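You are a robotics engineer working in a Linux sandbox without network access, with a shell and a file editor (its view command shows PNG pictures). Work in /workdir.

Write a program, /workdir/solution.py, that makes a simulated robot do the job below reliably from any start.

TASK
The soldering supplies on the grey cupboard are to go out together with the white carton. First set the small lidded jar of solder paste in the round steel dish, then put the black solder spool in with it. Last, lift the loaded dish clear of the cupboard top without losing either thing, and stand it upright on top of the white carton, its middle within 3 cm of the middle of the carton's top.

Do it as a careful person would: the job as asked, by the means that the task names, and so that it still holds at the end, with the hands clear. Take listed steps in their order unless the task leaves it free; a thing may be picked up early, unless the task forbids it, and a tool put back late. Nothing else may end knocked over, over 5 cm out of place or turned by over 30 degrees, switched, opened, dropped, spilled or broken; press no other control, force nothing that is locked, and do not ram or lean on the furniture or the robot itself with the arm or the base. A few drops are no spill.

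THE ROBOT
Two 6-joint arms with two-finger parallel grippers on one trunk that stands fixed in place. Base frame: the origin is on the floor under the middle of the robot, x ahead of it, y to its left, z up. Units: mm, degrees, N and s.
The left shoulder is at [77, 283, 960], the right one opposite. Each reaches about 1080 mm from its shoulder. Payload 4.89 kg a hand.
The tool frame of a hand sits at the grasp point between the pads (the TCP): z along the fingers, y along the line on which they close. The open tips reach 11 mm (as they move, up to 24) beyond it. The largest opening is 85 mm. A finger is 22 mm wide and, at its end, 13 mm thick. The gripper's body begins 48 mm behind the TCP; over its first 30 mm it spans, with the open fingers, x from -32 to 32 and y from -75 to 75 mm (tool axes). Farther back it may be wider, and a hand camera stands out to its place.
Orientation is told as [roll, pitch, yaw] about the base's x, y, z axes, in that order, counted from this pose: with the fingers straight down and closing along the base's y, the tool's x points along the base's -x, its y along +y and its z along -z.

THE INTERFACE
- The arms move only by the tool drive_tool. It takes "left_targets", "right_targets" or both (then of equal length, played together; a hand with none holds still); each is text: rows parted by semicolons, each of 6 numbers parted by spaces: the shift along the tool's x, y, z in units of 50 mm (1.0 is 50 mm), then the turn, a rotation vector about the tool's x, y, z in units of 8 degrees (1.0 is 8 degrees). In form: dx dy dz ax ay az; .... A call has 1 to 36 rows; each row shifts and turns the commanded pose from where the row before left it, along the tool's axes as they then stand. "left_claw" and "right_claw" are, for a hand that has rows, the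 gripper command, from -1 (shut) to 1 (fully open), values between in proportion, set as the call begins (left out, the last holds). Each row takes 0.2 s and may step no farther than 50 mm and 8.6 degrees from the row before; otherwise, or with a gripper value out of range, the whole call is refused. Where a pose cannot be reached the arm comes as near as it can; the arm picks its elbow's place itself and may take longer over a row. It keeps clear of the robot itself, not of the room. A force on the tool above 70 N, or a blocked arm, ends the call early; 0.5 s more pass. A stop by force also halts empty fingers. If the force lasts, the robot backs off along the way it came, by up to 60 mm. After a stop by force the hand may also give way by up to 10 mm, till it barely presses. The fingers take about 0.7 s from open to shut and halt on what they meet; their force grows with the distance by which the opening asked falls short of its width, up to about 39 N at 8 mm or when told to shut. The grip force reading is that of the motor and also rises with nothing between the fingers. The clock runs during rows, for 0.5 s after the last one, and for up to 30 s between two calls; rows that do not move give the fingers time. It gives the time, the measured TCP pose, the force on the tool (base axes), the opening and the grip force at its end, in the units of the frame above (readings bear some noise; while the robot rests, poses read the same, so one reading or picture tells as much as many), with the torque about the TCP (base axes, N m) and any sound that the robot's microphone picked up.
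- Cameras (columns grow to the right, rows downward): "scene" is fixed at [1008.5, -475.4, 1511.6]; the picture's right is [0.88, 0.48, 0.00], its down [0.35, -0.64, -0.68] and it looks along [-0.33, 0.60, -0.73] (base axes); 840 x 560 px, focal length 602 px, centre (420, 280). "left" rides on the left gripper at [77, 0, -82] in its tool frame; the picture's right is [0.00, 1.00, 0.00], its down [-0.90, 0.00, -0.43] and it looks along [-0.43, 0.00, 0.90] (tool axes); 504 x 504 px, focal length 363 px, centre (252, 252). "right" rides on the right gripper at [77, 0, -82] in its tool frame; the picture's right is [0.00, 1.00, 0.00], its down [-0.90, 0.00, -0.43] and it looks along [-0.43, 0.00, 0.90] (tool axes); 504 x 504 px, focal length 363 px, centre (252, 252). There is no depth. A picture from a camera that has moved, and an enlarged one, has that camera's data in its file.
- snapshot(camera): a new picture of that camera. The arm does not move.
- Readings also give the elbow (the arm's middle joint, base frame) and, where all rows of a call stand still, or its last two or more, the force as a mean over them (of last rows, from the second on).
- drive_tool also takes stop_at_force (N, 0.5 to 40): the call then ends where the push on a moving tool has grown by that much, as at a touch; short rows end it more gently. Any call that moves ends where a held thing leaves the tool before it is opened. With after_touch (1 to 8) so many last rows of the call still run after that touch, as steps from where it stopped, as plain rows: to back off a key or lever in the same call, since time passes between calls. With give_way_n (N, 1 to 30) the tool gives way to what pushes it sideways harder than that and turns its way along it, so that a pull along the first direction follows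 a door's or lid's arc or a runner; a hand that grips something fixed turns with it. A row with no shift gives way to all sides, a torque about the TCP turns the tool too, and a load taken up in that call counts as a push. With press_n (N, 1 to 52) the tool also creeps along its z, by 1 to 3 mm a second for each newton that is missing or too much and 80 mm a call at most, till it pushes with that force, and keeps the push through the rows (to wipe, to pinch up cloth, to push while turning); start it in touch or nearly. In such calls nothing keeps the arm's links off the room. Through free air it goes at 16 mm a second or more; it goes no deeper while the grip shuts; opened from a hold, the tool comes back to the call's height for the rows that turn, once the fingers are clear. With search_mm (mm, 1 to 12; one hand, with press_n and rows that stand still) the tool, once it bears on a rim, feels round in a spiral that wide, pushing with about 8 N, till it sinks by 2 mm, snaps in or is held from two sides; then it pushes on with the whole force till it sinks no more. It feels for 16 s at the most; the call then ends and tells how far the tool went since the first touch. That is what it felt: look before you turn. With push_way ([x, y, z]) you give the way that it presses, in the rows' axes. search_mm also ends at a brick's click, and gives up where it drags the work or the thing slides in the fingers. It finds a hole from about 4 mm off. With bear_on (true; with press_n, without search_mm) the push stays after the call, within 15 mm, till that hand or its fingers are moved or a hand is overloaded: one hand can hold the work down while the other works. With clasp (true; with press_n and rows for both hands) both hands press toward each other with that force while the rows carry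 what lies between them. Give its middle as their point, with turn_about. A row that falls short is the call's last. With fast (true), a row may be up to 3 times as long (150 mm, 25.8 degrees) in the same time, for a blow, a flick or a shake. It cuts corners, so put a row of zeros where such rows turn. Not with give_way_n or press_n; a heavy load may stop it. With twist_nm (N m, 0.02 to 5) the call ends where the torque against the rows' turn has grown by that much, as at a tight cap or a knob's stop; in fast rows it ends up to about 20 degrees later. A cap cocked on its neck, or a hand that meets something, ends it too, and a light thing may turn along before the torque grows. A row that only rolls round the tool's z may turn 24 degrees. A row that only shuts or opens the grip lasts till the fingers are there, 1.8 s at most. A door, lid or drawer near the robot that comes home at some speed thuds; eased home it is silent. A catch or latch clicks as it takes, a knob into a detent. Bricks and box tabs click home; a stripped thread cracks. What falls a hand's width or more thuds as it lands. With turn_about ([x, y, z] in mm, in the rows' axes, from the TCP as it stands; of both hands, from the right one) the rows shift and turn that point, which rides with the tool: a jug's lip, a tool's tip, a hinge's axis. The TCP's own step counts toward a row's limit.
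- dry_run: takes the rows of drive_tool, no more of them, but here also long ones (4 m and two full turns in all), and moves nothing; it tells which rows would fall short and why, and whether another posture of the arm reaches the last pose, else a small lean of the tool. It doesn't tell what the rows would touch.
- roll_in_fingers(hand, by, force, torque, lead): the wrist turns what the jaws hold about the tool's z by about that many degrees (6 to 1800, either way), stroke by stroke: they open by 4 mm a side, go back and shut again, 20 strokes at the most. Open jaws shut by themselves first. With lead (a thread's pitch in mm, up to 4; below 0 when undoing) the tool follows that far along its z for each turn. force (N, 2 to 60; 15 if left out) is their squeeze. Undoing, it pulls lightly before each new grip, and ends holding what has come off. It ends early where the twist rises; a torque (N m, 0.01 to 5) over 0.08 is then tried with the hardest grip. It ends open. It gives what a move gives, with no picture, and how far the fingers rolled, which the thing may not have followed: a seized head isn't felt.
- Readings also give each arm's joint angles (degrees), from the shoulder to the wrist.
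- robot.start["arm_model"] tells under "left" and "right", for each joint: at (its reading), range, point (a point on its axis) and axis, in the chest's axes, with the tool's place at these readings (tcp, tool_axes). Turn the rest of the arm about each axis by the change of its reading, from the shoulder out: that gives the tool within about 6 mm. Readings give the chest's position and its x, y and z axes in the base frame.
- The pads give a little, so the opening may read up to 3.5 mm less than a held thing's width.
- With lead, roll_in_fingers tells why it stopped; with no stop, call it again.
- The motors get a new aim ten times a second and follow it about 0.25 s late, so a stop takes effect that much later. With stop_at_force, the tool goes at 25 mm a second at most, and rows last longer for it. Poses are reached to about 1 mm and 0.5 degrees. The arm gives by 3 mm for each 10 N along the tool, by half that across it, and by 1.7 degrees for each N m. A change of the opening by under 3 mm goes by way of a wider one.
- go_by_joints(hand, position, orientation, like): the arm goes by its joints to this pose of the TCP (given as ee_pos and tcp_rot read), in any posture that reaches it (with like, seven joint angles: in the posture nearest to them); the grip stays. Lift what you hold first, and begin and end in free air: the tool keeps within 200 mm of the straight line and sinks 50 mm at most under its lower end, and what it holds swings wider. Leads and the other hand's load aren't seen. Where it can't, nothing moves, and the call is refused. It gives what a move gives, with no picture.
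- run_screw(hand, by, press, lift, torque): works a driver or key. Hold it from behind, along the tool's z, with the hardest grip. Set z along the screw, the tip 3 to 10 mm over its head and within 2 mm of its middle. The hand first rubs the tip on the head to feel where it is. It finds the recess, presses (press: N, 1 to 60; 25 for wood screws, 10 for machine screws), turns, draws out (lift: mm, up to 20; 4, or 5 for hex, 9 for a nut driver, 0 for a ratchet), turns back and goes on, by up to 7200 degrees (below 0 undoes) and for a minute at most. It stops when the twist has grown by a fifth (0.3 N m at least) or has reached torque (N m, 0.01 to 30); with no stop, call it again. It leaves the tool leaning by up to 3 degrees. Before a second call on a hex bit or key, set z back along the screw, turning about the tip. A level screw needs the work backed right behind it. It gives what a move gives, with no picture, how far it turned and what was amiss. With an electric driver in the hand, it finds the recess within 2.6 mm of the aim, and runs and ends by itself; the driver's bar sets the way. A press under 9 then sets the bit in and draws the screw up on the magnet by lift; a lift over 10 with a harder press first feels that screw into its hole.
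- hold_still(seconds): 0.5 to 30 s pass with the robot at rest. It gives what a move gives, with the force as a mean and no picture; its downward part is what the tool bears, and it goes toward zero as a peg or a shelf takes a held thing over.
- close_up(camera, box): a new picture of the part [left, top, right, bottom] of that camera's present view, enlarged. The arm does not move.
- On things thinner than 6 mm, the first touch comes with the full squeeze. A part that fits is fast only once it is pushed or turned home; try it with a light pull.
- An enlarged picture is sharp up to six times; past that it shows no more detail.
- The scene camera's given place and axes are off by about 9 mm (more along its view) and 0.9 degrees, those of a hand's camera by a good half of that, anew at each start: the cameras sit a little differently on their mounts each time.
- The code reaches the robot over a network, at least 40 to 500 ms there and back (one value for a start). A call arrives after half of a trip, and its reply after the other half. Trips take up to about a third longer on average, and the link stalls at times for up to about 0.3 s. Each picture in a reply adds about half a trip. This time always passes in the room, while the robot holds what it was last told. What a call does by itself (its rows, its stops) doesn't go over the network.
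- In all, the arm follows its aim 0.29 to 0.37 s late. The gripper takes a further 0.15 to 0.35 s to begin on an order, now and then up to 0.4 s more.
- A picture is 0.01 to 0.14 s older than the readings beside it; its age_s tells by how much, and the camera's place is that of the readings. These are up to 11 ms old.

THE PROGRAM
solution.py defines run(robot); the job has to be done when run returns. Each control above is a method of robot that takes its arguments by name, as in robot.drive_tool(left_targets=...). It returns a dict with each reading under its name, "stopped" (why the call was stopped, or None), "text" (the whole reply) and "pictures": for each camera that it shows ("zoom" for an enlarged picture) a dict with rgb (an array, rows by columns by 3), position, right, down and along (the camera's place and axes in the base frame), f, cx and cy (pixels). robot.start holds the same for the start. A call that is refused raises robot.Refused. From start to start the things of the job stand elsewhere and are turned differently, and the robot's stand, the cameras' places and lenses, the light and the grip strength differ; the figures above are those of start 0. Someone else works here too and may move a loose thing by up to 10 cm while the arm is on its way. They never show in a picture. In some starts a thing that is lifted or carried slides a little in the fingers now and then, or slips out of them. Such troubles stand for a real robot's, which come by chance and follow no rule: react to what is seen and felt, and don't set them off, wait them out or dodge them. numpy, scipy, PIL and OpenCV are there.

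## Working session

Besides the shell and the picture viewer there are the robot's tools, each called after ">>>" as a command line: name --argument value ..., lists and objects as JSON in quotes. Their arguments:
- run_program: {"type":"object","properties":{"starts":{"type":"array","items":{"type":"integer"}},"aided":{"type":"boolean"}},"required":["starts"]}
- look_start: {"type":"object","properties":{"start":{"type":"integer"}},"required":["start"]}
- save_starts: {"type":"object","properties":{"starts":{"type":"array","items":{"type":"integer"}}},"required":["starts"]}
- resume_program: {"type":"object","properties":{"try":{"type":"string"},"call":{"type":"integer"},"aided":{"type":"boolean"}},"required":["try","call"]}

Start 0 reads:
time: 0.0
left_ee_pos: [585.1, 350.3, 1050.8]
left_tcp_rot: [0.0, 0.0, 0.0]
left_ft_force: [-0.6, 0.4, 0.3]
left_moment: [0.01, 0.01, -0.01]
left_opening: 85.4
left_grip_force: 0.0
left_joint angles: [-7.1, 4.2, 0.0, 99.2, 103.4, 90.0, -7.1]
left_elbow: [88.9, 416.1, 1385.9]
right_ee_pos: [647.5, -220.5, 1061.4]
right_tcp_rot: [0.0, 0.0, 0.0]
right_ft_force: [-0.2, 0.6, 0.0]
right_moment: [0.03, 0.0, 0.01]
right_opening: 85.2
right_grip_force: 0.0
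right_joint angles: [6.3, 16.3, 0.0, 83.2, 99.5, 90.0, 6.3]
right_elbow: [177.5, -400.6, 1366.8]
chest position: [-0.1, -0.1, 960.2]
chest axes: [[1.0, -0.0002, 0.0], [0.0002, 1.0, 0.0], [0.0, 0.0, 1.0]]
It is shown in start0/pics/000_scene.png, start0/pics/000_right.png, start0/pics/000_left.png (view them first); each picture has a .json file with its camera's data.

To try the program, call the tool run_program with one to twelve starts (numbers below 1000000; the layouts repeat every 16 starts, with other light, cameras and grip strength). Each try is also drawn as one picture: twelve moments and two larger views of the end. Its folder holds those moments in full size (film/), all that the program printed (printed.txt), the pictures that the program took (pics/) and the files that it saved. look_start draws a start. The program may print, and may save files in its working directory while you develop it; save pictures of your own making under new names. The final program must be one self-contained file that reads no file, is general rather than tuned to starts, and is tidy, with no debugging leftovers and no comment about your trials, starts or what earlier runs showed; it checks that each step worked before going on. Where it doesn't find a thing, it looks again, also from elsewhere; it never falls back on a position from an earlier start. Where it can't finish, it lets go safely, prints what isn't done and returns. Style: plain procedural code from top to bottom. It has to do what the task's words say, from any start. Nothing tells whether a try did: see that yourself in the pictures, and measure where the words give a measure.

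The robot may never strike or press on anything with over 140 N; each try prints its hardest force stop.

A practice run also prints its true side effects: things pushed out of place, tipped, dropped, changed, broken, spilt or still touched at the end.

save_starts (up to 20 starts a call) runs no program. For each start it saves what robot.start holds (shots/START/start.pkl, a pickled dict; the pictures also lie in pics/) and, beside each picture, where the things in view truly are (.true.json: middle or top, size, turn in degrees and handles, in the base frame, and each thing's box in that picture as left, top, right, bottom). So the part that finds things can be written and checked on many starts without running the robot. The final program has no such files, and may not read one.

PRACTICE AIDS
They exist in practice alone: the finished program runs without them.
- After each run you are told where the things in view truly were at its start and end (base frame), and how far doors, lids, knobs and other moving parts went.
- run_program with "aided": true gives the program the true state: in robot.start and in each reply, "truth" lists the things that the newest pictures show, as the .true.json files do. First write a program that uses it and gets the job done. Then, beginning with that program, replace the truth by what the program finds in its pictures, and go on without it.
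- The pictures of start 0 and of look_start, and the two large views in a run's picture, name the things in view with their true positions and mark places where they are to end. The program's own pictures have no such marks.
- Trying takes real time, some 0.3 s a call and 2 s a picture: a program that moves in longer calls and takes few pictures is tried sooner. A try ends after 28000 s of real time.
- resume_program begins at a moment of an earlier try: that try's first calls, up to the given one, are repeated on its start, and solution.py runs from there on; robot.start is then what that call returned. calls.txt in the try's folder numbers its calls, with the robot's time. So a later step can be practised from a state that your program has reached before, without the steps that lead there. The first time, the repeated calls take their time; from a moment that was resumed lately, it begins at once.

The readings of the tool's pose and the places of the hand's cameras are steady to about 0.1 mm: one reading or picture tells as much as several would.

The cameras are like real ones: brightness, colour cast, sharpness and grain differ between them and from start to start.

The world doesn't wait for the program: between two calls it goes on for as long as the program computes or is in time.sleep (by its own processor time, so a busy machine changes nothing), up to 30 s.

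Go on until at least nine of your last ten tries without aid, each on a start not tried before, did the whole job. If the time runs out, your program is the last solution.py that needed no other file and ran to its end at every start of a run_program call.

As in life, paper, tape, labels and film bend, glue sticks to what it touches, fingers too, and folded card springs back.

```bash
cd /workdir; ls -laR . | head -50; cat start0/pics/*.json; nproc; free -g; python3 -c "import cv2,scipy,numpy;print(cv2.__version__,scipy.__version__,numpy.__version__)"
```

```text
.:
total 16
drwxr-xr-x  4 agent agent 4096 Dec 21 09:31 .
drwxr-xr-x 22 root  root  4096 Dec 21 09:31 ..
drwxr-xr-x  2 agent agent 4096 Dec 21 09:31 pics
drwxr-xr-x  3 agent agent 4096 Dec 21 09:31 start0

./pics:
total 8
drwxr-xr-x 2 agent agent 4096 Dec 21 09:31 .
drwxr-xr-x 4 agent agent 4096 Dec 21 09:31 ..

./start0:
total 12
drwxr-xr-x 3 agent agent 4096 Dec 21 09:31 .
drwxr-xr-x 4 agent agent 4096 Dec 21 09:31 ..
drwxr-xr-x 2 agent agent 4096 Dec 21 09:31 pics

./start0/pics:
total 1192
drwxr-xr-x 2 agent agent   4096 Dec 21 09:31 .
drwxr-xr-x 3 agent agent   4096 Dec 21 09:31 ..
-rw-r--r-- 1 agent agent    195 Jan  1  1970 000_left.json
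-rw-r--r-- 1 agent agent 273765 Jan  1  1970 000_left.png
-rw-r--r-- 1 agent agent    195 Jan  1  1970 000_right.json
-rw-r--r-- 1 agent agent 286796 Jan  1  1970 000_right.png
-rw-r--r-- 1 agent agent    196 Jan  1  1970 000_scene.json
-rw-r--r-- 1 agent agent 630846 Jan  1  1970 000_scene.png
{"position": [508.1, 349.7, 1132.4], "right": [0.0004, 1.0, -0.0002], "down": [0.9028, -0.0003, 0.4301], "along": [0.4301, -0.0004, -0.9028], "f": 362.6, "cx": 252.0, "cy": 252.0, "age_s": 0.118}{"position": [570.6, -220.8, 1143.8], "right": [0.0008, 1.0, 0.0001], "down": [0.9028, -0.0008, 0.4303], "along": [0.4303, -0.0003, -0.9028], "f": 362.6, "cx": 252.0, "cy": 252.0, "age_s": 0.084}{"position": [1008.5, -475.4, 1511.6], "right": [0.8772, 0.4801, 0.0], "down": [0.3515, -0.6423, -0.6811], "along": [-0.327, 0.5975, -0.7322], "f": 602.2, "cx": 420.0, "cy": 280.0, "age_s": 0.104}2
               total        used        free      shared  buff/cache   available
Mem:               3           0           3           0           0           3
Swap:              0           0           0
4.12.0 1.16.1 2.3.5
```

View /workdir/start0/pics/000_scene.png

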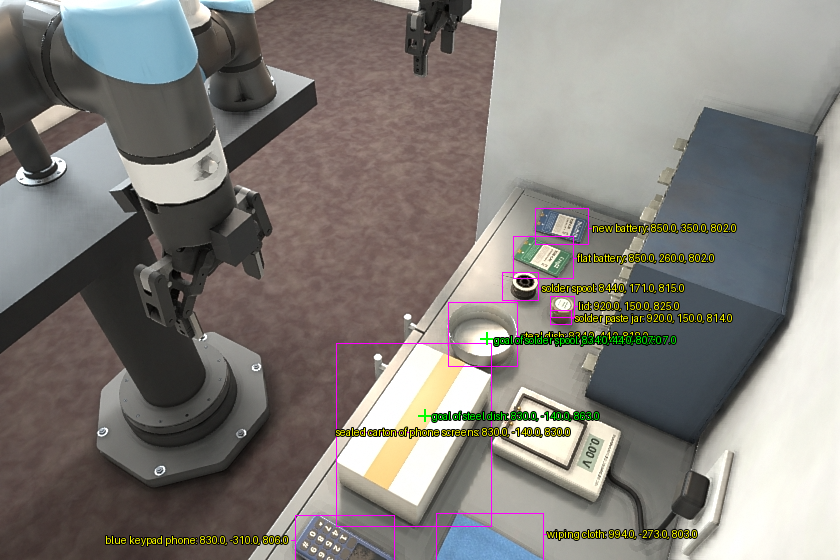

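View /workdir/start0/pics/000_right.png

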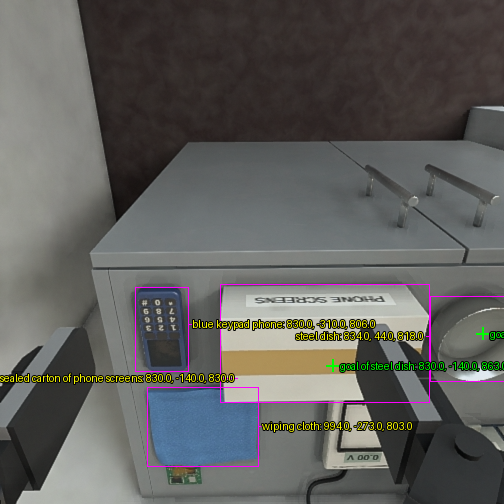

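View /workdir/start0/pics/000_left.png

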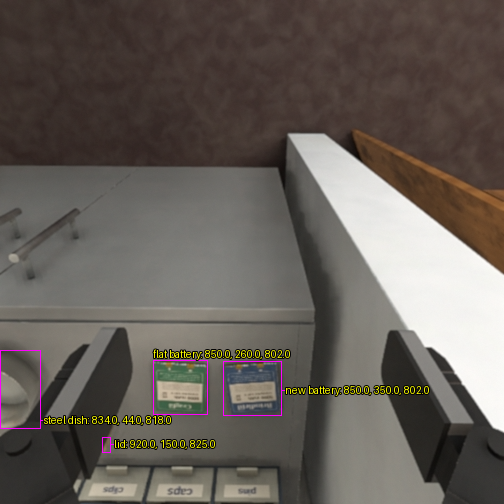

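>>> save_starts --starts '[0,1,2,3,4,5,6,7,8,9,10,11,12,13,14,15]'

```text
shots/0: start.pkl, pics/000_scene.true.json, pics/000_right.true.json, pics/000_left.true.json
shots/1: start.pkl, pics/000_scene.true.json, pics/000_right.true.json, pics/000_left.true.json
shots/2: start.pkl, pics/000_scene.true.json, pics/000_right.true.json, pics/000_left.true.json
shots/3: start.pkl, pics/000_scene.true.json, pics/000_right.true.json, pics/000_left.true.json
shots/4: start.pkl, pics/000_scene.true.json, pics/000_right.true.json, pics/000_left.true.json
shots/5: start.pkl, pics/000_scene.true.json, pics/000_right.true.json, pics/000_left.true.json
shots/6: start.pkl, pics/000_scene.true.json, pics/000_right.true.json, pics/000_left.true.json
shots/7: start.pkl, pics/000_scene.true.json, pics/000_right.true.json, pics/000_left.true.json
shots/8: start.pkl, pics/000_scene.true.json, pics/000_right.true.json, pics/000_left.true.json
shots/9: start.pkl, pics/000_scene.true.json, pics/000_right.true.json, pics/000_left.true.json
shots/10: start.pkl, pics/000_scene.true.json, pics/000_right.true.json, pics/000_left.true.json
shots/11: start.pkl, pics/000_scene.true.json, pics/000_right.true.json, pics/000_left.true.json
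shots/12: start.pkl, pics/000_scene.true.json, pics/000_right.true.json, pics/000_left.true.json
shots/13: start.pkl, pics/000_scene.true.json, pics/000_right.true.json, pics/000_left.true.json
shots/14: start.pkl, pics/000_scene.true.json, pics/000_right.true.json, pics/000_left.true.json
shots/15: start.pkl, pics/000_scene.true.json, pics/000_right.true.json, pics/000_left.true.json
```

```bash
cd /workdir; ls shots/0/pics; cat shots/0/pics/000_scene.true.json; python3 -c "
import pickle
d=pickle.load(open('shots/0/start.pkl','rb'))
for k,v in d.items():
    if k!='pictures': print(k, repr(v))
for k,v in d['pictures'].items(): print(k,{a:(b if a!='rgb' else b.shape) for a,b in v.items()})
"
```

```text
000_left.json
000_left.png
000_left.true.json
000_right.json
000_right.png
000_right.true.json
000_scene.json
000_scene.png
000_scene.true.json
{"time_s": 0.0, "things": [{"name": "solder paste jar", "centre": [920.0, 150.0, 814.0], "size": [31.0, 31.0, 29.0], "yaw": -90.0, "tilt": 0, "foot_top_z": [800.0, 829.0], "box": [550, 310, 571, 324]}, {"name": "steel dish", "centre": [834.0, 44.0, 818.0], "size": [100.0, 100.0, 35.0], "yaw": 55.0, "tilt": 0, "foot_top_z": [800.0, 835.0], "box": [448, 302, 517, 366]}, {"name": "solder spool", "centre": [844.0, 171.0, 815.0], "size": [51.0, 50.0, 29.0], "yaw": -29.0, "tilt": 0, "foot_top_z": [800.0, 829.0], "box": [502, 272, 538, 300]}, {"name": "sealed carton of phone screens", "centre": [830.0, -140.0, 830.0], "size": [200.0, 110.0, 60.0], "yaw": -90.0, "tilt": 0, "foot_top_z": [800.0, 860.0], "box": [336, 343, 491, 526]}, {"name": "blue keypad phone", "centre": [830.0, -310.0, 806.0], "size": [48.0, 112.0, 13.0], "yaw": -90.0, "tilt": 0, "foot_top_z": [800.0, 813.0], "box": [295, 515, 394, 560]}, {"name": "new battery", "centre":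 [850.0, 350.0, 802.0], "size": [64.0, 81.0, 4.0], "yaw": -84.0, "tilt": 0, "foot_top_z": [800.0, 804.0], "box": [535, 208, 588, 244]}, {"name": "flat battery", "centre": [850.0, 260.0, 802.0], "size": [64.0, 81.0, 4.0], "yaw": -94.0, "tilt": 0, "foot_top_z": [800.0, 804.0], "box": [513, 236, 573, 278]}, {"name": "wiping cloth", "centre": [994.0, -273.0, 803.0], "corners": [[1063.0, -340.0, 804.0], [1057.0, -202.0, 803.0], [920.0, -204.0, 805.0], [926.0, -341.0, 803.0]], "top_z": 806.0, "box": [436, 513, 543, 560]}, {"name": "lid", "centre": [920.0, 150.0, 825.0], "size": [35.0, 35.0, 9.0], "yaw": -90.0, "tilt": 0, "foot_top_z": [821.0, 830.0], "box": [550, 296, 574, 317]}]}stopped None
text 'time: 0.0\nleft_ee_pos: [585.1, 350.3, 1050.8]\nleft_tcp_rot: [0.0, 0.0, 0.0]\nleft_ft_force: [-0.6, 0.4, 0.3]\nleft_moment: [0.01, 0.01, -0.01]\nleft_opening: 85.4\nleft_grip_force: 0.0\nleft_joint angles: [-7.1, 4.2, 0.0, 99.2, 103.4, 90.0, -7.1]\nleft_elbow: [88.9, 416.1, 1385.9]\nright_ee_pos: [647.5, -220.5, 1061.4]\nright_tcp_rot: [0.0, 0.0, 0.0]\nright_ft_force: [-0.2, 0.6, 0.0]\nright_moment: [0.03, 0.0, 0.01]\nright_opening: 85.2\nright_grip_force: 0.0\nright_joint angles: [6.3, 16.3, 0.0, 83.2, 99.5, 90.0, 6.3]\nright_elbow: [177.5, -400.6, 1366.8]\nchest position: [-0.1, -0.1, 960.2]\nchest axes: [[1.0, -0.0002, 0.0], [0.0002, 1.0, 0.0], [0.0, 0.0, 1.0]]'
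time 0.0
left_ee_pos [585.1, 350.3, 1050.8]
left_tcp_rot [0.0, 0.0, 0.0]
left_ft_force [-0.6, 0.4, 0.3]
left_moment [0.01, 0.01, -0.01]
left_opening 85.4
left_grip_force 0.0
left_joint angles [-7.1, 4.2, 0.0, 99.2, 103.4, 90.0, -7.1]
left_elbow [88.9, 416.1, 1385.9]
right_ee_pos [647.5, -220.5, 1061.4]
right_tcp_rot [0.0, 0.0, 0.0]
right_ft_force [-0.2, 0.6, 0.0]
right_moment [0.03, 0.0, 0.01]
right_opening 85.2
right_grip_force 0.0
right_joint angles [6.3, 16.3, 0.0, 83.2, 99.5, 90.0, 6.3]
right_elbow [177.5, -400.6, 1366.8]
chest position [-0.1, -0.1, 960.2]
chest axes [[1.0, -0.0002, 0.0], [0.0002, 1.0, 0.0], [0.0, 0.0, 1.0]]
arm_model {'left': {'at': [-7.09, 4.19, 0.0, 99.24, 103.43, 90.0, -7.1], 'range': [[-170.0, 170.0], [-95.0, 112.0], [0.0, 0.0], [2.0, 164.0], [-66.0, 273.0], [-170.0, 170.0], [-175.0, 175.0]], 'point': [[60.0, 420.0, 0.0], [77.0, 283.1, 0.0], [77.0, 283.1, 0.0], [91.7, 416.9, 423.9], [470.0, 463.9, 332.8], [485.7, 337.9, 332.8], [584.9, 350.2, 232.8]], 'axis': [[0.0, 0.0, -1.0], [-0.1234, 0.9924, 0.0], [0.0, 0.0, 0.0], [-0.1234, 0.9924, 0.0], [0.1234, -0.9924, 0.0], [0.9924, 0.1234, 0.0001], [-0.0001, 0.0, 1.0]], 'slides': [False, False, False, False, False, False, False], 'tcp': [585.0, 350.2, 90.8], 'tool_axes': [[-1.0, 0.0002, -0.0001], [0.0002, 1.0, 0.0], [0.0001, 0.0, -1.0]]}, 'right': {'at': [6.3, 16.3, 0.0, 83.18, 99.49, 90.0, 6.31], 'range': [[-170.0, 170.0], [-95.0, 112.0], [0.0, 0.0], [2.0, 164.0], [-66.0, 273.0], [-170.0, 170.0], [-175.0, 175.0]], 'point': [[60.0, -420.0, 0.0], [44.9, -282.8, 0.0], [44.9, -282.8, 0.0], [177.8, -400.0, 407.9], [562.1, -357.6, 343.3], [548.2, -231.3, 343.3], [647.6, -220.4, 243.3]], 'axis': [[0.0, 0.0, 1.0], [-0.1097, 0.994, 0.0], [0.0, 0.0, 0.0], [-0.1097, 0.994, 0.0], [0.1097, -0.994, 0.0], [-0.994, -0.1097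, -0.0001], [0.0001, 0.0, -1.0]], 'slides': [False, False, False, False, False, False, False], 'tcp': [647.6, -220.4, 101.3], 'tool_axes': [[-1.0, 0.0002, -0.0001], [0.0002, 1.0, 0.0], [0.0001, 0.0, -1.0]]}}
scene {'position': array([1008.5, -475.4, 1511.6]), 'right': array([0.8772, 0.4801, 0.    ]), 'down': array([ 0.3515, -0.6423, -0.6811]), 'along': array([-0.327 ,  0.5975, -0.7322]), 'f': 602.2, 'cx': 420.0, 'cy': 280.0, 'age_s': 0.104, 'rgb': (560, 840, 3)}
right {'position': array([ 570.6, -220.8, 1143.8]), 'right': array([8.e-04, 1.e+00, 1.e-04]), 'down': array([ 9.028e-01, -8.000e-04,  4.303e-01]), 'along': array([ 4.303e-01, -3.000e-04, -9.028e-01]), 'f': 362.6, 'cx': 252.0, 'cy': 252.0, 'age_s': 0.084, 'rgb': (504, 504, 3)}
left {'position': array([ 508.1,  349.7, 1132.4]), 'right': array([ 4.e-04,  1.e+00, -2.e-04]), 'down': array([ 9.028e-01, -3.000e-04,  4.301e-01]), 'along': array([ 4.301e-01, -4.000e-04, -9.028e-01]), 'f': 362.6, 'cx': 252.0, 'cy': 252.0, 'age_s': 0.118, 'rgb': (504, 504, 3)}
```

```bash
cd /workdir; mkdir -p dev; python3 -c "
import pickle, numpy as np
from PIL import Image
ims=[pickle.load(open(f'shots/{i}/start.pkl','rb'))['pictures']['scene']['rgb'] for i in range(16)]
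for k in range(4):
    a=ims[4*k:4*k+4]
    Image.fromarray(np.vstack([np.hstack(a[:2]),np.hstack(a[2:])])).save(f'dev/m{k}.png')
"
```

```text
(no output)
```

View /workdir/dev/m0.png

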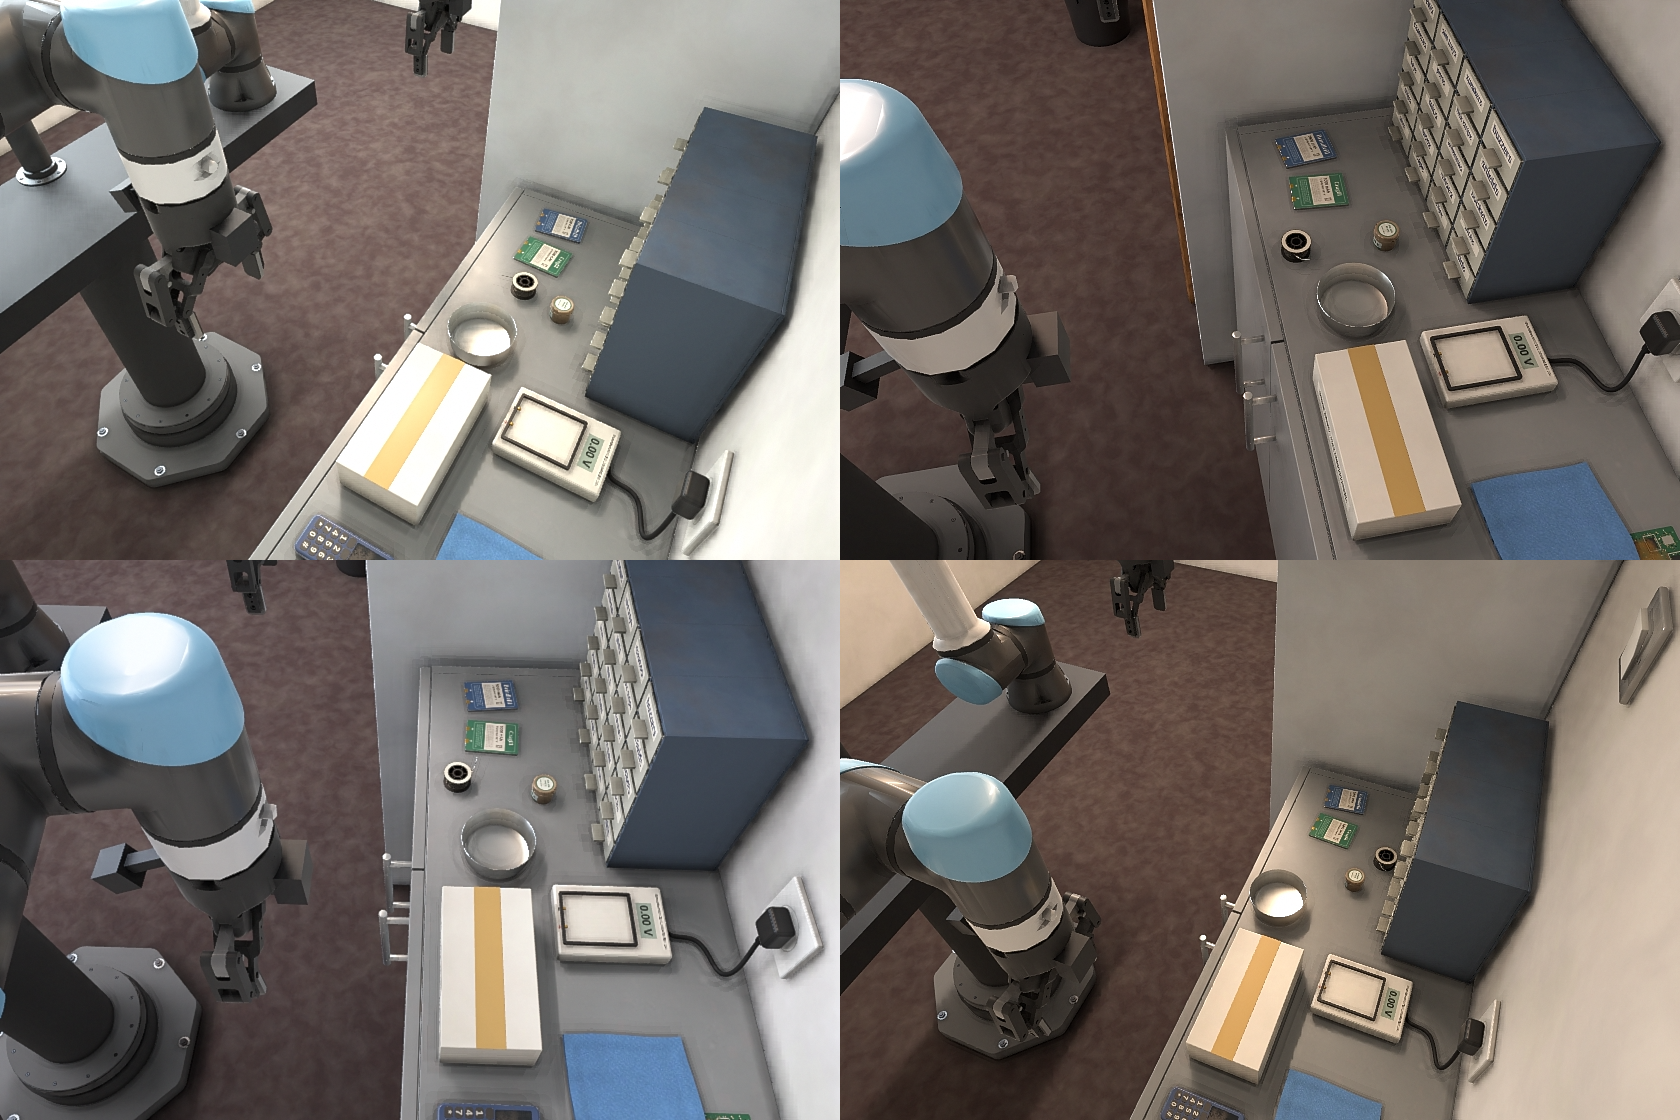

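View /workdir/dev/m1.png

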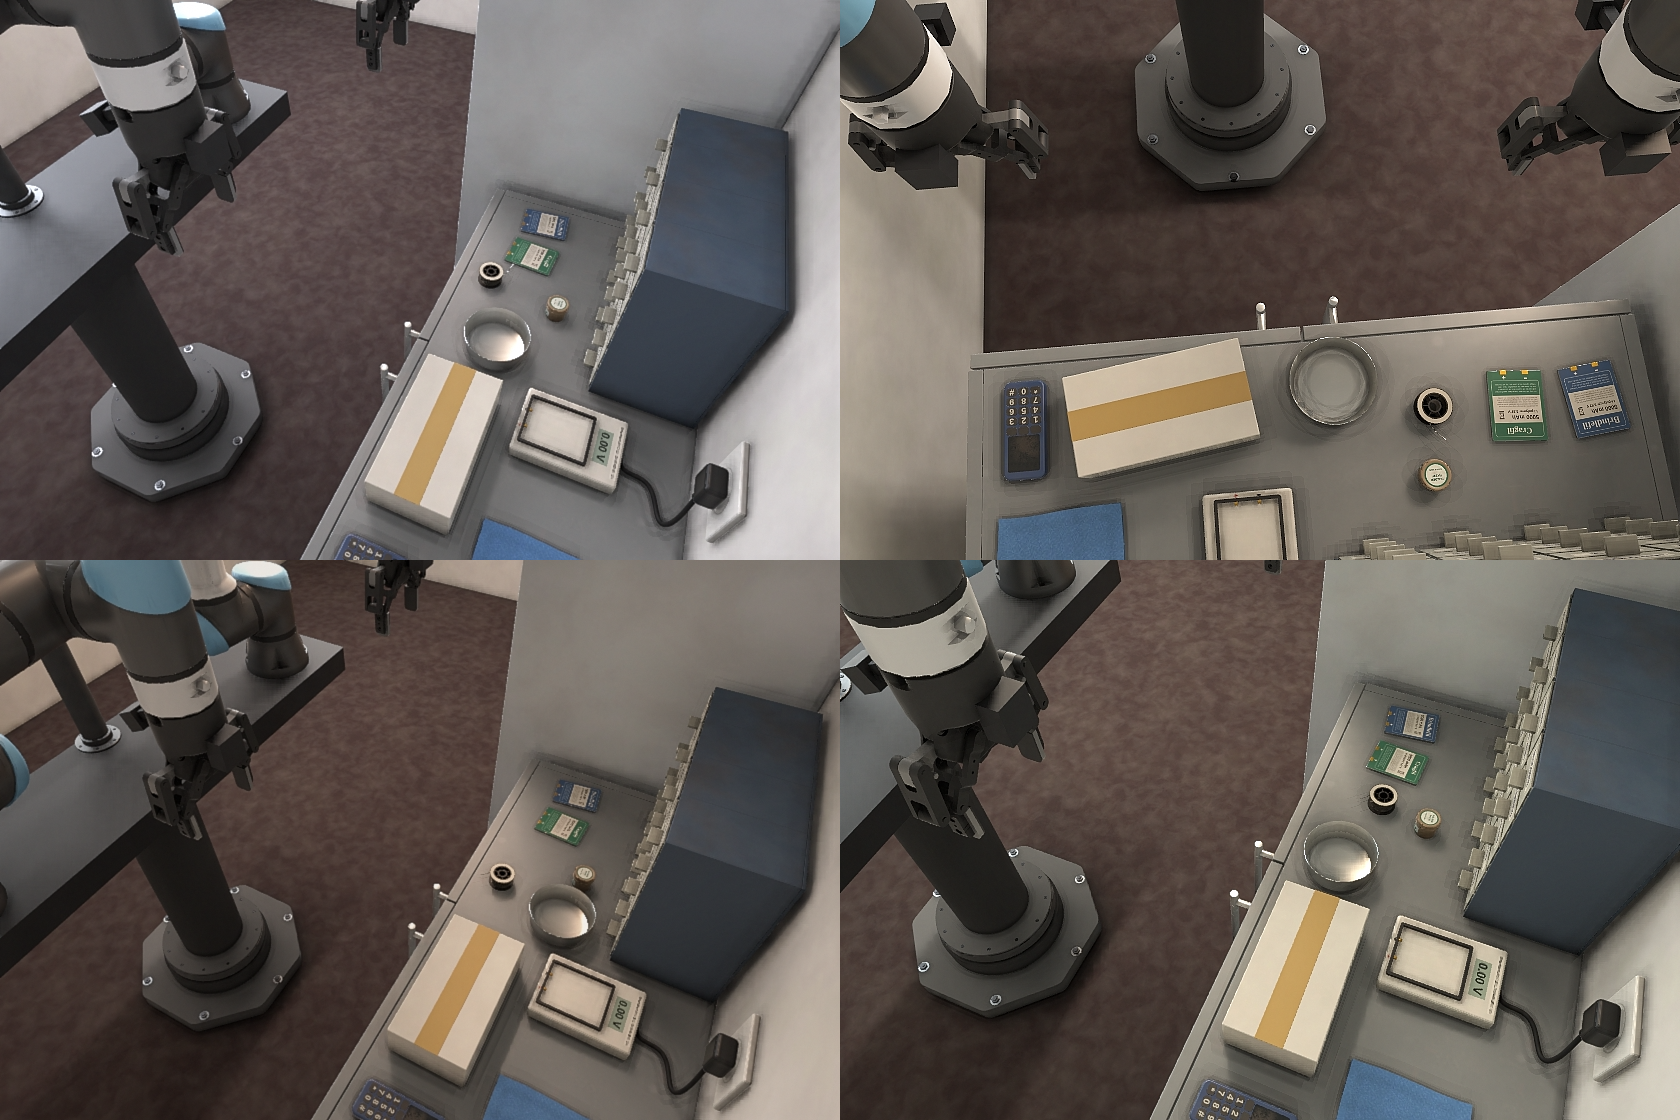

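```bash
cd /workdir; python3 -c "
import pickle, json, numpy as np
for i in range(16):
    d=pickle.load(open(f'shots/{i}/start.pkl','rb'))
    T={}
    for c in ['scene','left','right']:
        for t in json.load(open(f'shots/{i}/pics/000_{c}.true.json'))['things']: T[t['name']]=t
    print(i,'L',d['left_ee_pos'],d['left_tcp_rot'],'R',d['right_ee_pos'],d['right_tcp_rot'],'cam',d['pictures']['scene']['position'],d['pictures']['scene']['f'], d['chest position'])
    for n in ['solder paste jar','lid','steel dish','solder spool','sealed carton of phone screens']:
        t=T.get(n); print('    ',n[:12],t and (t['centre'],t['size'],t['yaw'],t['foot_top_z']))
    print('    ',[(n,t['centre'][:2]) for n,t in T.items() if n not in ['solder paste jar','lid','steel dish','solder spool','sealed carton of phone screens']])
"
```

```text
0 L [585.1, 350.3, 1050.8] [0.0, 0.0, 0.0] R [647.5, -220.5, 1061.4] [0.0, 0.0, 0.0] cam [1008.5 -475.4 1511.6] 602.2 [-0.1, -0.1, 960.2]
     solder paste ([920.0, 150.0, 814.0], [31.0, 31.0, 29.0], -90.0, [800.0, 829.0])
     lid ([920.0, 150.0, 825.0], [35.0, 35.0, 9.0], -90.0, [821.0, 830.0])
     steel dish ([834.0, 44.0, 818.0], [100.0, 100.0, 35.0], 55.0, [800.0, 835.0])
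     solder spool ([844.0, 171.0, 815.0], [51.0, 50.0, 29.0], -29.0, [800.0, 829.0])
     sealed carto ([830.0, -140.0, 830.0], [200.0, 110.0, 60.0], -90.0, [800.0, 860.0])
     [('blue keypad phone', [830.0, -310.0]), ('new battery', [850.0, 350.0]), ('flat battery', [850.0, 260.0]), ('wiping cloth', [994.0, -273.0])]
1 L [595.9, 324.3, 1088.5] [0.0, 0.0, 0.0] R [505.0, -242.7, 1097.1] [0.0, 0.0, 0.0] cam [ 648.9 -499.4 1609.5] 729.3 [-0.1, 0.2, 960.0]
     solder paste ([920.0, 100.0, 814.0], [31.0, 31.0, 29.0], -90.0, [800.0, 829.0])
     lid None
     steel dish ([850.0, 0.0, 818.0], [100.0, 100.0, 35.0], -90.0, [800.0, 835.0])
     solder spool ([796.0, 101.0, 815.0], [51.0, 50.0, 29.0], 60.0, [800.0, 829.0])
     sealed carto ([830.0, -190.0, 830.0], [200.0, 110.0, 60.0], -90.0, [800.0, 860.0])
     [('new battery', [850.0, 300.0]), ('flat battery', [850.0, 210.0])]
2 L [551.3, 230.7, 1096.1] [0.0, 0.0, 0.0] R [617.9, -215.2, 1078.2] [0.0, 0.0, 0.0] cam [ 761.  -459.9 1595.7] 681.4 [-0.1, 0.2, 959.9]
     solder paste ([920.0, 150.0, 814.0], [31.0, 31.0, 29.0], -90.0, [800.0, 829.0])
     lid None
     steel dish ([850.0, 50.0, 818.0], [100.0, 100.0, 35.0], -90.0, [800.0, 835.0])
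     solder spool ([801.0, 176.0, 815.0], [51.0, 50.0, 29.0], 179.0, [800.0, 829.0])
     sealed carto ([830.0, -140.0, 830.0], [200.0, 110.0, 60.0], -90.0, [800.0, 860.0])
     [('blue keypad phone', [830.0, -310.0]), ('flat battery', [850.0, 260.0]), ('new battery', [850.0, 350.0])]
3 L [474.1, 299.1, 1153.6] [0.0, 0.0, 0.0] R [676.8, -297.3, 1072.8] [0.0, 0.0, 0.0] cam [ 963.8 -487.2 1668.2] 579.0 [-0.0, -0.1, 959.9]
     solder paste ([920.0, 150.0, 814.0], [31.0, 31.0, 29.0], -90.0, [800.0, 829.0])
     lid None
     steel dish ([805.0, 62.0, 818.0], [100.0, 100.0, 35.0], 11.0, [800.0, 835.0])
     solder spool ([962.0, 214.0, 815.0], [51.0, 50.0, 29.0], 57.0, [800.0, 829.0])
     sealed carto ([830.0, -140.0, 830.0], [200.0, 110.0, 60.0], -90.0, [800.0, 860.0])
     [('blue keypad phone', [830.0, -310.0]), ('wiping cloth', [994.0, -273.0])]
4 L [567.5, 279.2, 1112.3] [0.0, 0.0, 0.0] R [543.0, -138.8, 1111.4] [0.0, 0.0, 0.0] cam [ 938.2 -478.8 1544.6] 569.7 [0.2, -0.1, 959.8]
     solder paste ([920.0, 150.0, 814.0], [31.0, 31.0, 29.0], -90.0, [800.0, 829.0])
     lid None
     steel dish ([850.0, 50.0, 818.0], [100.0, 100.0, 35.0], -90.0, [800.0, 835.0])
     solder spool ([804.0, 183.0, 815.0], [51.0, 50.0, 29.0], 176.0, [800.0, 829.0])
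     sealed carto ([830.0, -140.0, 830.0], [200.0, 110.0, 60.0], -90.0, [800.0, 860.0])
     [('flat battery', [850.0, 260.0]), ('new battery', [850.0, 350.0])]
5 L [663.1, 300.5, 1086.5] [0.0, 0.0, 0.0] R [622.4, -221.2, 1072.8] [0.0, 0.0, 0.0] cam [ 922.4   15.5 1717.6] 769.3 [-0.2, 0.1, 960.0]
     solder paste ([920.0, 200.0, 814.0], [31.0, 31.0, 29.0], -90.0, [800.0, 829.0])
     lid ([920.0, 200.0, 825.0], [35.0, 35.0, 9.0], -90.0, [821.0, 830.0])
     steel dish ([807.0, 98.0, 818.0], [100.0, 100.0, 35.0], 92.0, [800.0, 835.0])
     solder spool ([851.0, 212.0, 815.0], [51.0, 50.0, 29.0], 144.0, [800.0, 829.0])
     sealed carto ([822.0, -97.0, 830.0], [200.0, 110.0, 60.0], -82.0, [800.0, 860.0])
     [('blue keypad phone', [830.0, -260.0]), ('flat battery', [850.0, 310.0]), ('new battery', [850.0, 400.0]), ('sim trays drawer', [1069.0, 304.0]), ('speakers drawer', [1069.0, 215.0]), ('ports drawer', [1069.0, 304.0]), ('flex strips drawer', [1069.0, 215.0]), ('cameras drawer', [1069.0, 393.0]), ('mics drawer', [1069.0, 304.0]), ('buzzers drawer', [1069.0, 126.0]), ('antennas drawer', [1069.0, 215.0])]
6 L [520.1, 208.7, 1122.2] [0.0, 0.0, 0.0] R [515.0, -221.2, 1078.1] [0.0, 0.0, 0.0] cam [ 963.5 -549.7 1560.7] 583.2 [0.1, 0.1, 960.0]
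     solder paste ([920.0, 100.0, 814.0], [31.0, 31.0, 29.0], -90.0, [800.0, 829.0])
     lid None
     steel dish ([911.0, 9.0, 818.0], [100.0, 100.0, 35.0], 81.0, [800.0, 835.0])
     solder spool ([795.0, 40.0, 815.0], [51.0, 50.0, 29.0], -5.0, [800.0, 829.0])
     sealed carto ([830.0, -190.0, 830.0], [200.0, 110.0, 60.0], -90.0, [800.0, 860.0])
     [('blue keypad phone', [830.0, -360.0])]
7 L [634.2, 257.8, 1081.5] [0.0, 0.0, 0.0] R [560.6, -250.0, 1121.9] [0.0, 0.0, 0.0] cam [ 889.5 -515.2 1559.7] 651.4 [0.0, -0.0, 959.9]
     solder paste ([920.0, 100.0, 814.0], [31.0, 31.0, 29.0], -90.0, [800.0, 829.0])
     lid ([920.0, 100.0, 825.0], [35.0, 35.0, 9.0], -90.0, [821.0, 830.0])
     steel dish ([823.0, -4.0, 818.0], [100.0, 100.0, 35.0], 78.0, [800.0, 835.0])
     solder spool ([844.0, 118.0, 815.0], [51.0, 50.0, 29.0], -5.0, [800.0, 829.0])
     sealed carto ([830.0, -190.0, 830.0], [200.0, 110.0, 60.0], -90.0, [800.0, 860.0])
     [('new battery', [850.0, 300.0]), ('flat battery', [850.0, 210.0]), ('blue keypad phone', [830.0, -360.0]), ('screws drawer', [1069.0, 293.0]), ('sim trays drawer', [1069.0, 204.0]), ('cameras drawer', [1069.0, 293.0])]
8 L [673.0, 372.6, 1089.3] [0.0, 0.0, 0.0] R [656.2, -268.5, 1099.7] [0.0, 0.0, 0.0] cam [ 746.3  123.2 1781.1] 769.3 [0.1, 0.0, 960.0]
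     solder paste ([920.0, 200.0, 814.0], [31.0, 31.0, 29.0], -90.0, [800.0, 829.0])
     lid ([920.0, 200.0, 825.0], [35.0, 35.0, 9.0], -90.0, [821.0, 830.0])
     steel dish ([850.0, 100.0, 818.0], [100.0, 100.0, 35.0], -90.0, [800.0, 835.0])
     solder spool ([947.0, 121.0, 815.0], [51.0, 50.0, 29.0], 91.0, [800.0, 829.0])
     sealed carto ([815.0, -94.0, 830.0], [200.0, 110.0, 60.0], -72.0, [800.0, 860.0])
     [('new battery', [850.0, 400.0]), ('blue keypad phone', [830.0, -260.0]), ('flat battery', [850.0, 310.0]), ('sim trays drawer', [1069.0, 304.0]), ('ports drawer', [1069.0, 304.0]), ('keys drawer', [1069.0, 393.0]), ('speakers drawer', [1069.0, 215.0]), ('mics drawer', [1069.0, 304.0]), ('flex strips drawer', [1069.0, 215.0])]
9 L [613.1, 373.3, 1131.9] [0.0, 0.0, 0.0] R [533.5, -171.9, 1084.3] [0.0, 0.0, 0.0] cam [1013.8 -300.9 1655.7] 534.3 [-0.1, 0.0, 960.0]
     solder paste ([920.0, 150.0, 814.0], [31.0, 31.0, 29.0], -90.0, [800.0, 829.0])
     lid None
     steel dish ([836.0, 36.0, 818.0], [100.0, 100.0, 35.0], 10.0, [800.0, 835.0])
     solder spool ([773.0, 382.0, 815.0], [51.0, 50.0, 29.0], -93.0, [800.0, 829.0])
     sealed carto ([830.0, -140.0, 830.0], [200.0, 110.0, 60.0], -90.0, [800.0, 860.0])
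     [('new battery', [850.0, 350.0]), ('flat battery', [850.0, 260.0]), ('blue keypad phone', [830.0, -310.0])]
10 L [477.7, 293.5, 1047.7] [0.0, 0.0, 0.0] R [529.7, -182.8, 1080.4] [0.0, 0.0, 0.0] cam [ 998.1 -519.2 1508.8] 631.6 [0.0, -0.1, 960.0]
     solder paste ([920.0, 150.0, 814.0], [31.0, 31.0, 29.0], -90.0, [800.0, 829.0])
     lid None
     steel dish ([823.0, 29.0, 818.0], [100.0, 100.0, 35.0], 86.0, [800.0, 835.0])
     solder spool ([928.0, 227.0, 815.0], [51.0, 50.0, 29.0], -126.0, [800.0, 829.0])
     sealed carto ([830.0, -140.0, 830.0], [200.0, 110.0, 60.0], -90.0, [800.0, 860.0])
     [('blue keypad phone', [830.0, -310.0]), ('flat battery', [850.0, 260.0]), ('new battery', [850.0, 350.0])]
11 L [420.7, 219.2, 1062.7] [0.0, 0.0, 0.0] R [541.4, -145.2, 1069.6] [0.0, 0.0, 0.0] cam [ 183.1  -60.5 1707.9] 636.7 [-0.2, 0.1, 959.9]
     solder paste ([620.0, 150.0, 814.0], [31.0, 31.0, 29.0], -90.0, [800.0, 829.0])
     lid ([620.0, 150.0, 825.0], [35.0, 35.0, 9.0], -90.0, [821.0, 830.0])
     steel dish ([512.0, 41.0, 818.0], [100.0, 100.0, 35.0], 91.0, [800.0, 835.0])
     solder spool ([673.0, 209.0, 815.0], [51.0, 50.0, 29.0], -90.0, [800.0, 829.0])
     sealed carto ([500.0, -150.0, 830.0], [200.0, 110.0, 60.0], 91.0, [800.0, 860.0])
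     [('flat battery', [550.0, 260.0]), ('battery charger', [690.0, -60.0]), ('blue keypad phone', [530.0, -310.0]), ('new battery', [550.0, 350.0]), ('buzzers drawer', [769.0, 76.0]), ('phone speaker', [738.0, 165.0]), ('battery charger plug', [843.0, -120.0]), ('shields drawer', [769.0, 76.0]), ('wiping cloth', [694.0, -273.0]), ('charging port board', [738.0, 254.0]), ('sockets drawer', [769.0, 76.0])]
12 L [548.5, 292.2, 1152.0] [0.0, 0.0, 0.0] R [531.6, -177.2, 1097.8] [0.1, 0.0, 0.0] cam [ 852.5 -570.7 1574.8] 549.7 [0.0, -0.0, 960.0]
     solder paste ([920.0, 100.0, 814.0], [31.0, 31.0, 29.0], -90.0, [800.0, 829.0])
     lid None
     steel dish ([799.0, 3.0, 818.0], [100.0, 100.0, 35.0], 96.0, [800.0, 835.0])
     solder spool ([925.0, 24.0, 815.0], [51.0, 50.0, 29.0], 50.0, [800.0, 829.0])
     sealed carto ([830.0, -190.0, 830.0], [200.0, 110.0, 60.0], -90.0, [800.0, 860.0])
     []
13 L [631.9, 269.6, 1090.4] [0.0, 0.0, 0.0] R [525.2, -195.2, 1060.8] [0.0, 0.0, 0.0] cam [ 563.5 -474.9 1594.3] 769.3 [0.0, -0.0, 959.9]
     solder paste ([970.0, 100.0, 814.0], [31.0, 31.0, 29.0], -90.0, [800.0, 829.0])
     lid None
     steel dish ([899.0, -25.0, 818.0], [100.0, 100.0, 35.0], -91.0, [800.0, 835.0])
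     solder spool ([1004.0, 27.0, 815.0], [51.0, 50.0, 29.0], 140.0, [800.0, 829.0])
     sealed carto ([857.0, -202.0, 830.0], [200.0, 110.0, 60.0], 100.0, [800.0, 860.0])
     [('new battery', [900.0, 300.0]), ('flat battery', [900.0, 210.0])]
14 L [633.9, 378.0, 1123.6] [0.0, 0.0, 0.0] R [606.9, -156.7, 1092.9] [0.0, 0.0, 0.0] cam [ 746.4 -470.4 1614.5] 580.3 [-0.0, -0.2, 959.9]
     solder paste ([920.0, 150.0, 814.0], [31.0, 31.0, 29.0], -90.0, [800.0, 829.0])
     lid None
     steel dish ([822.0, 141.0, 818.0], [100.0, 100.0, 35.0], 78.0, [800.0, 835.0])
     solder spool ([937.0, 285.0, 815.0], [51.0, 50.0, 29.0], -7.0, [800.0, 829.0])
     sealed carto ([829.0, -173.0, 830.0], [200.0, 110.0, 60.0], 90.0, [800.0, 860.0])
     [('new battery', [850.0, 350.0]), ('blue keypad phone', [830.0, -310.0]), ('flat battery', [850.0, 260.0]), ('screws drawer', [1069.0, 343.0])]
15 L [510.6, 230.9, 1129.6] [0.0, 0.0, 0.0] R [583.5, -239.6, 1151.3] [0.0, 0.0, 0.0] cam [ 954.2 -472.9 1543.7] 583.4 [0.0, -0.1, 960.1]
     solder paste ([870.0, 150.0, 814.0], [31.0, 31.0, 29.0], -90.0, [800.0, 829.0])
     lid None
     steel dish ([764.0, 53.0, 818.0], [100.0, 100.0, 35.0], 12.0, [800.0, 835.0])
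     solder spool ([803.0, 173.0, 815.0], [51.0, 50.0, 29.0], -79.0, [800.0, 829.0])
     sealed carto ([780.0, -140.0, 830.0], [200.0, 110.0, 60.0], -90.0, [800.0, 860.0])
     [('blue keypad phone', [780.0, -310.0]), ('flat battery', [800.0, 260.0])]
```

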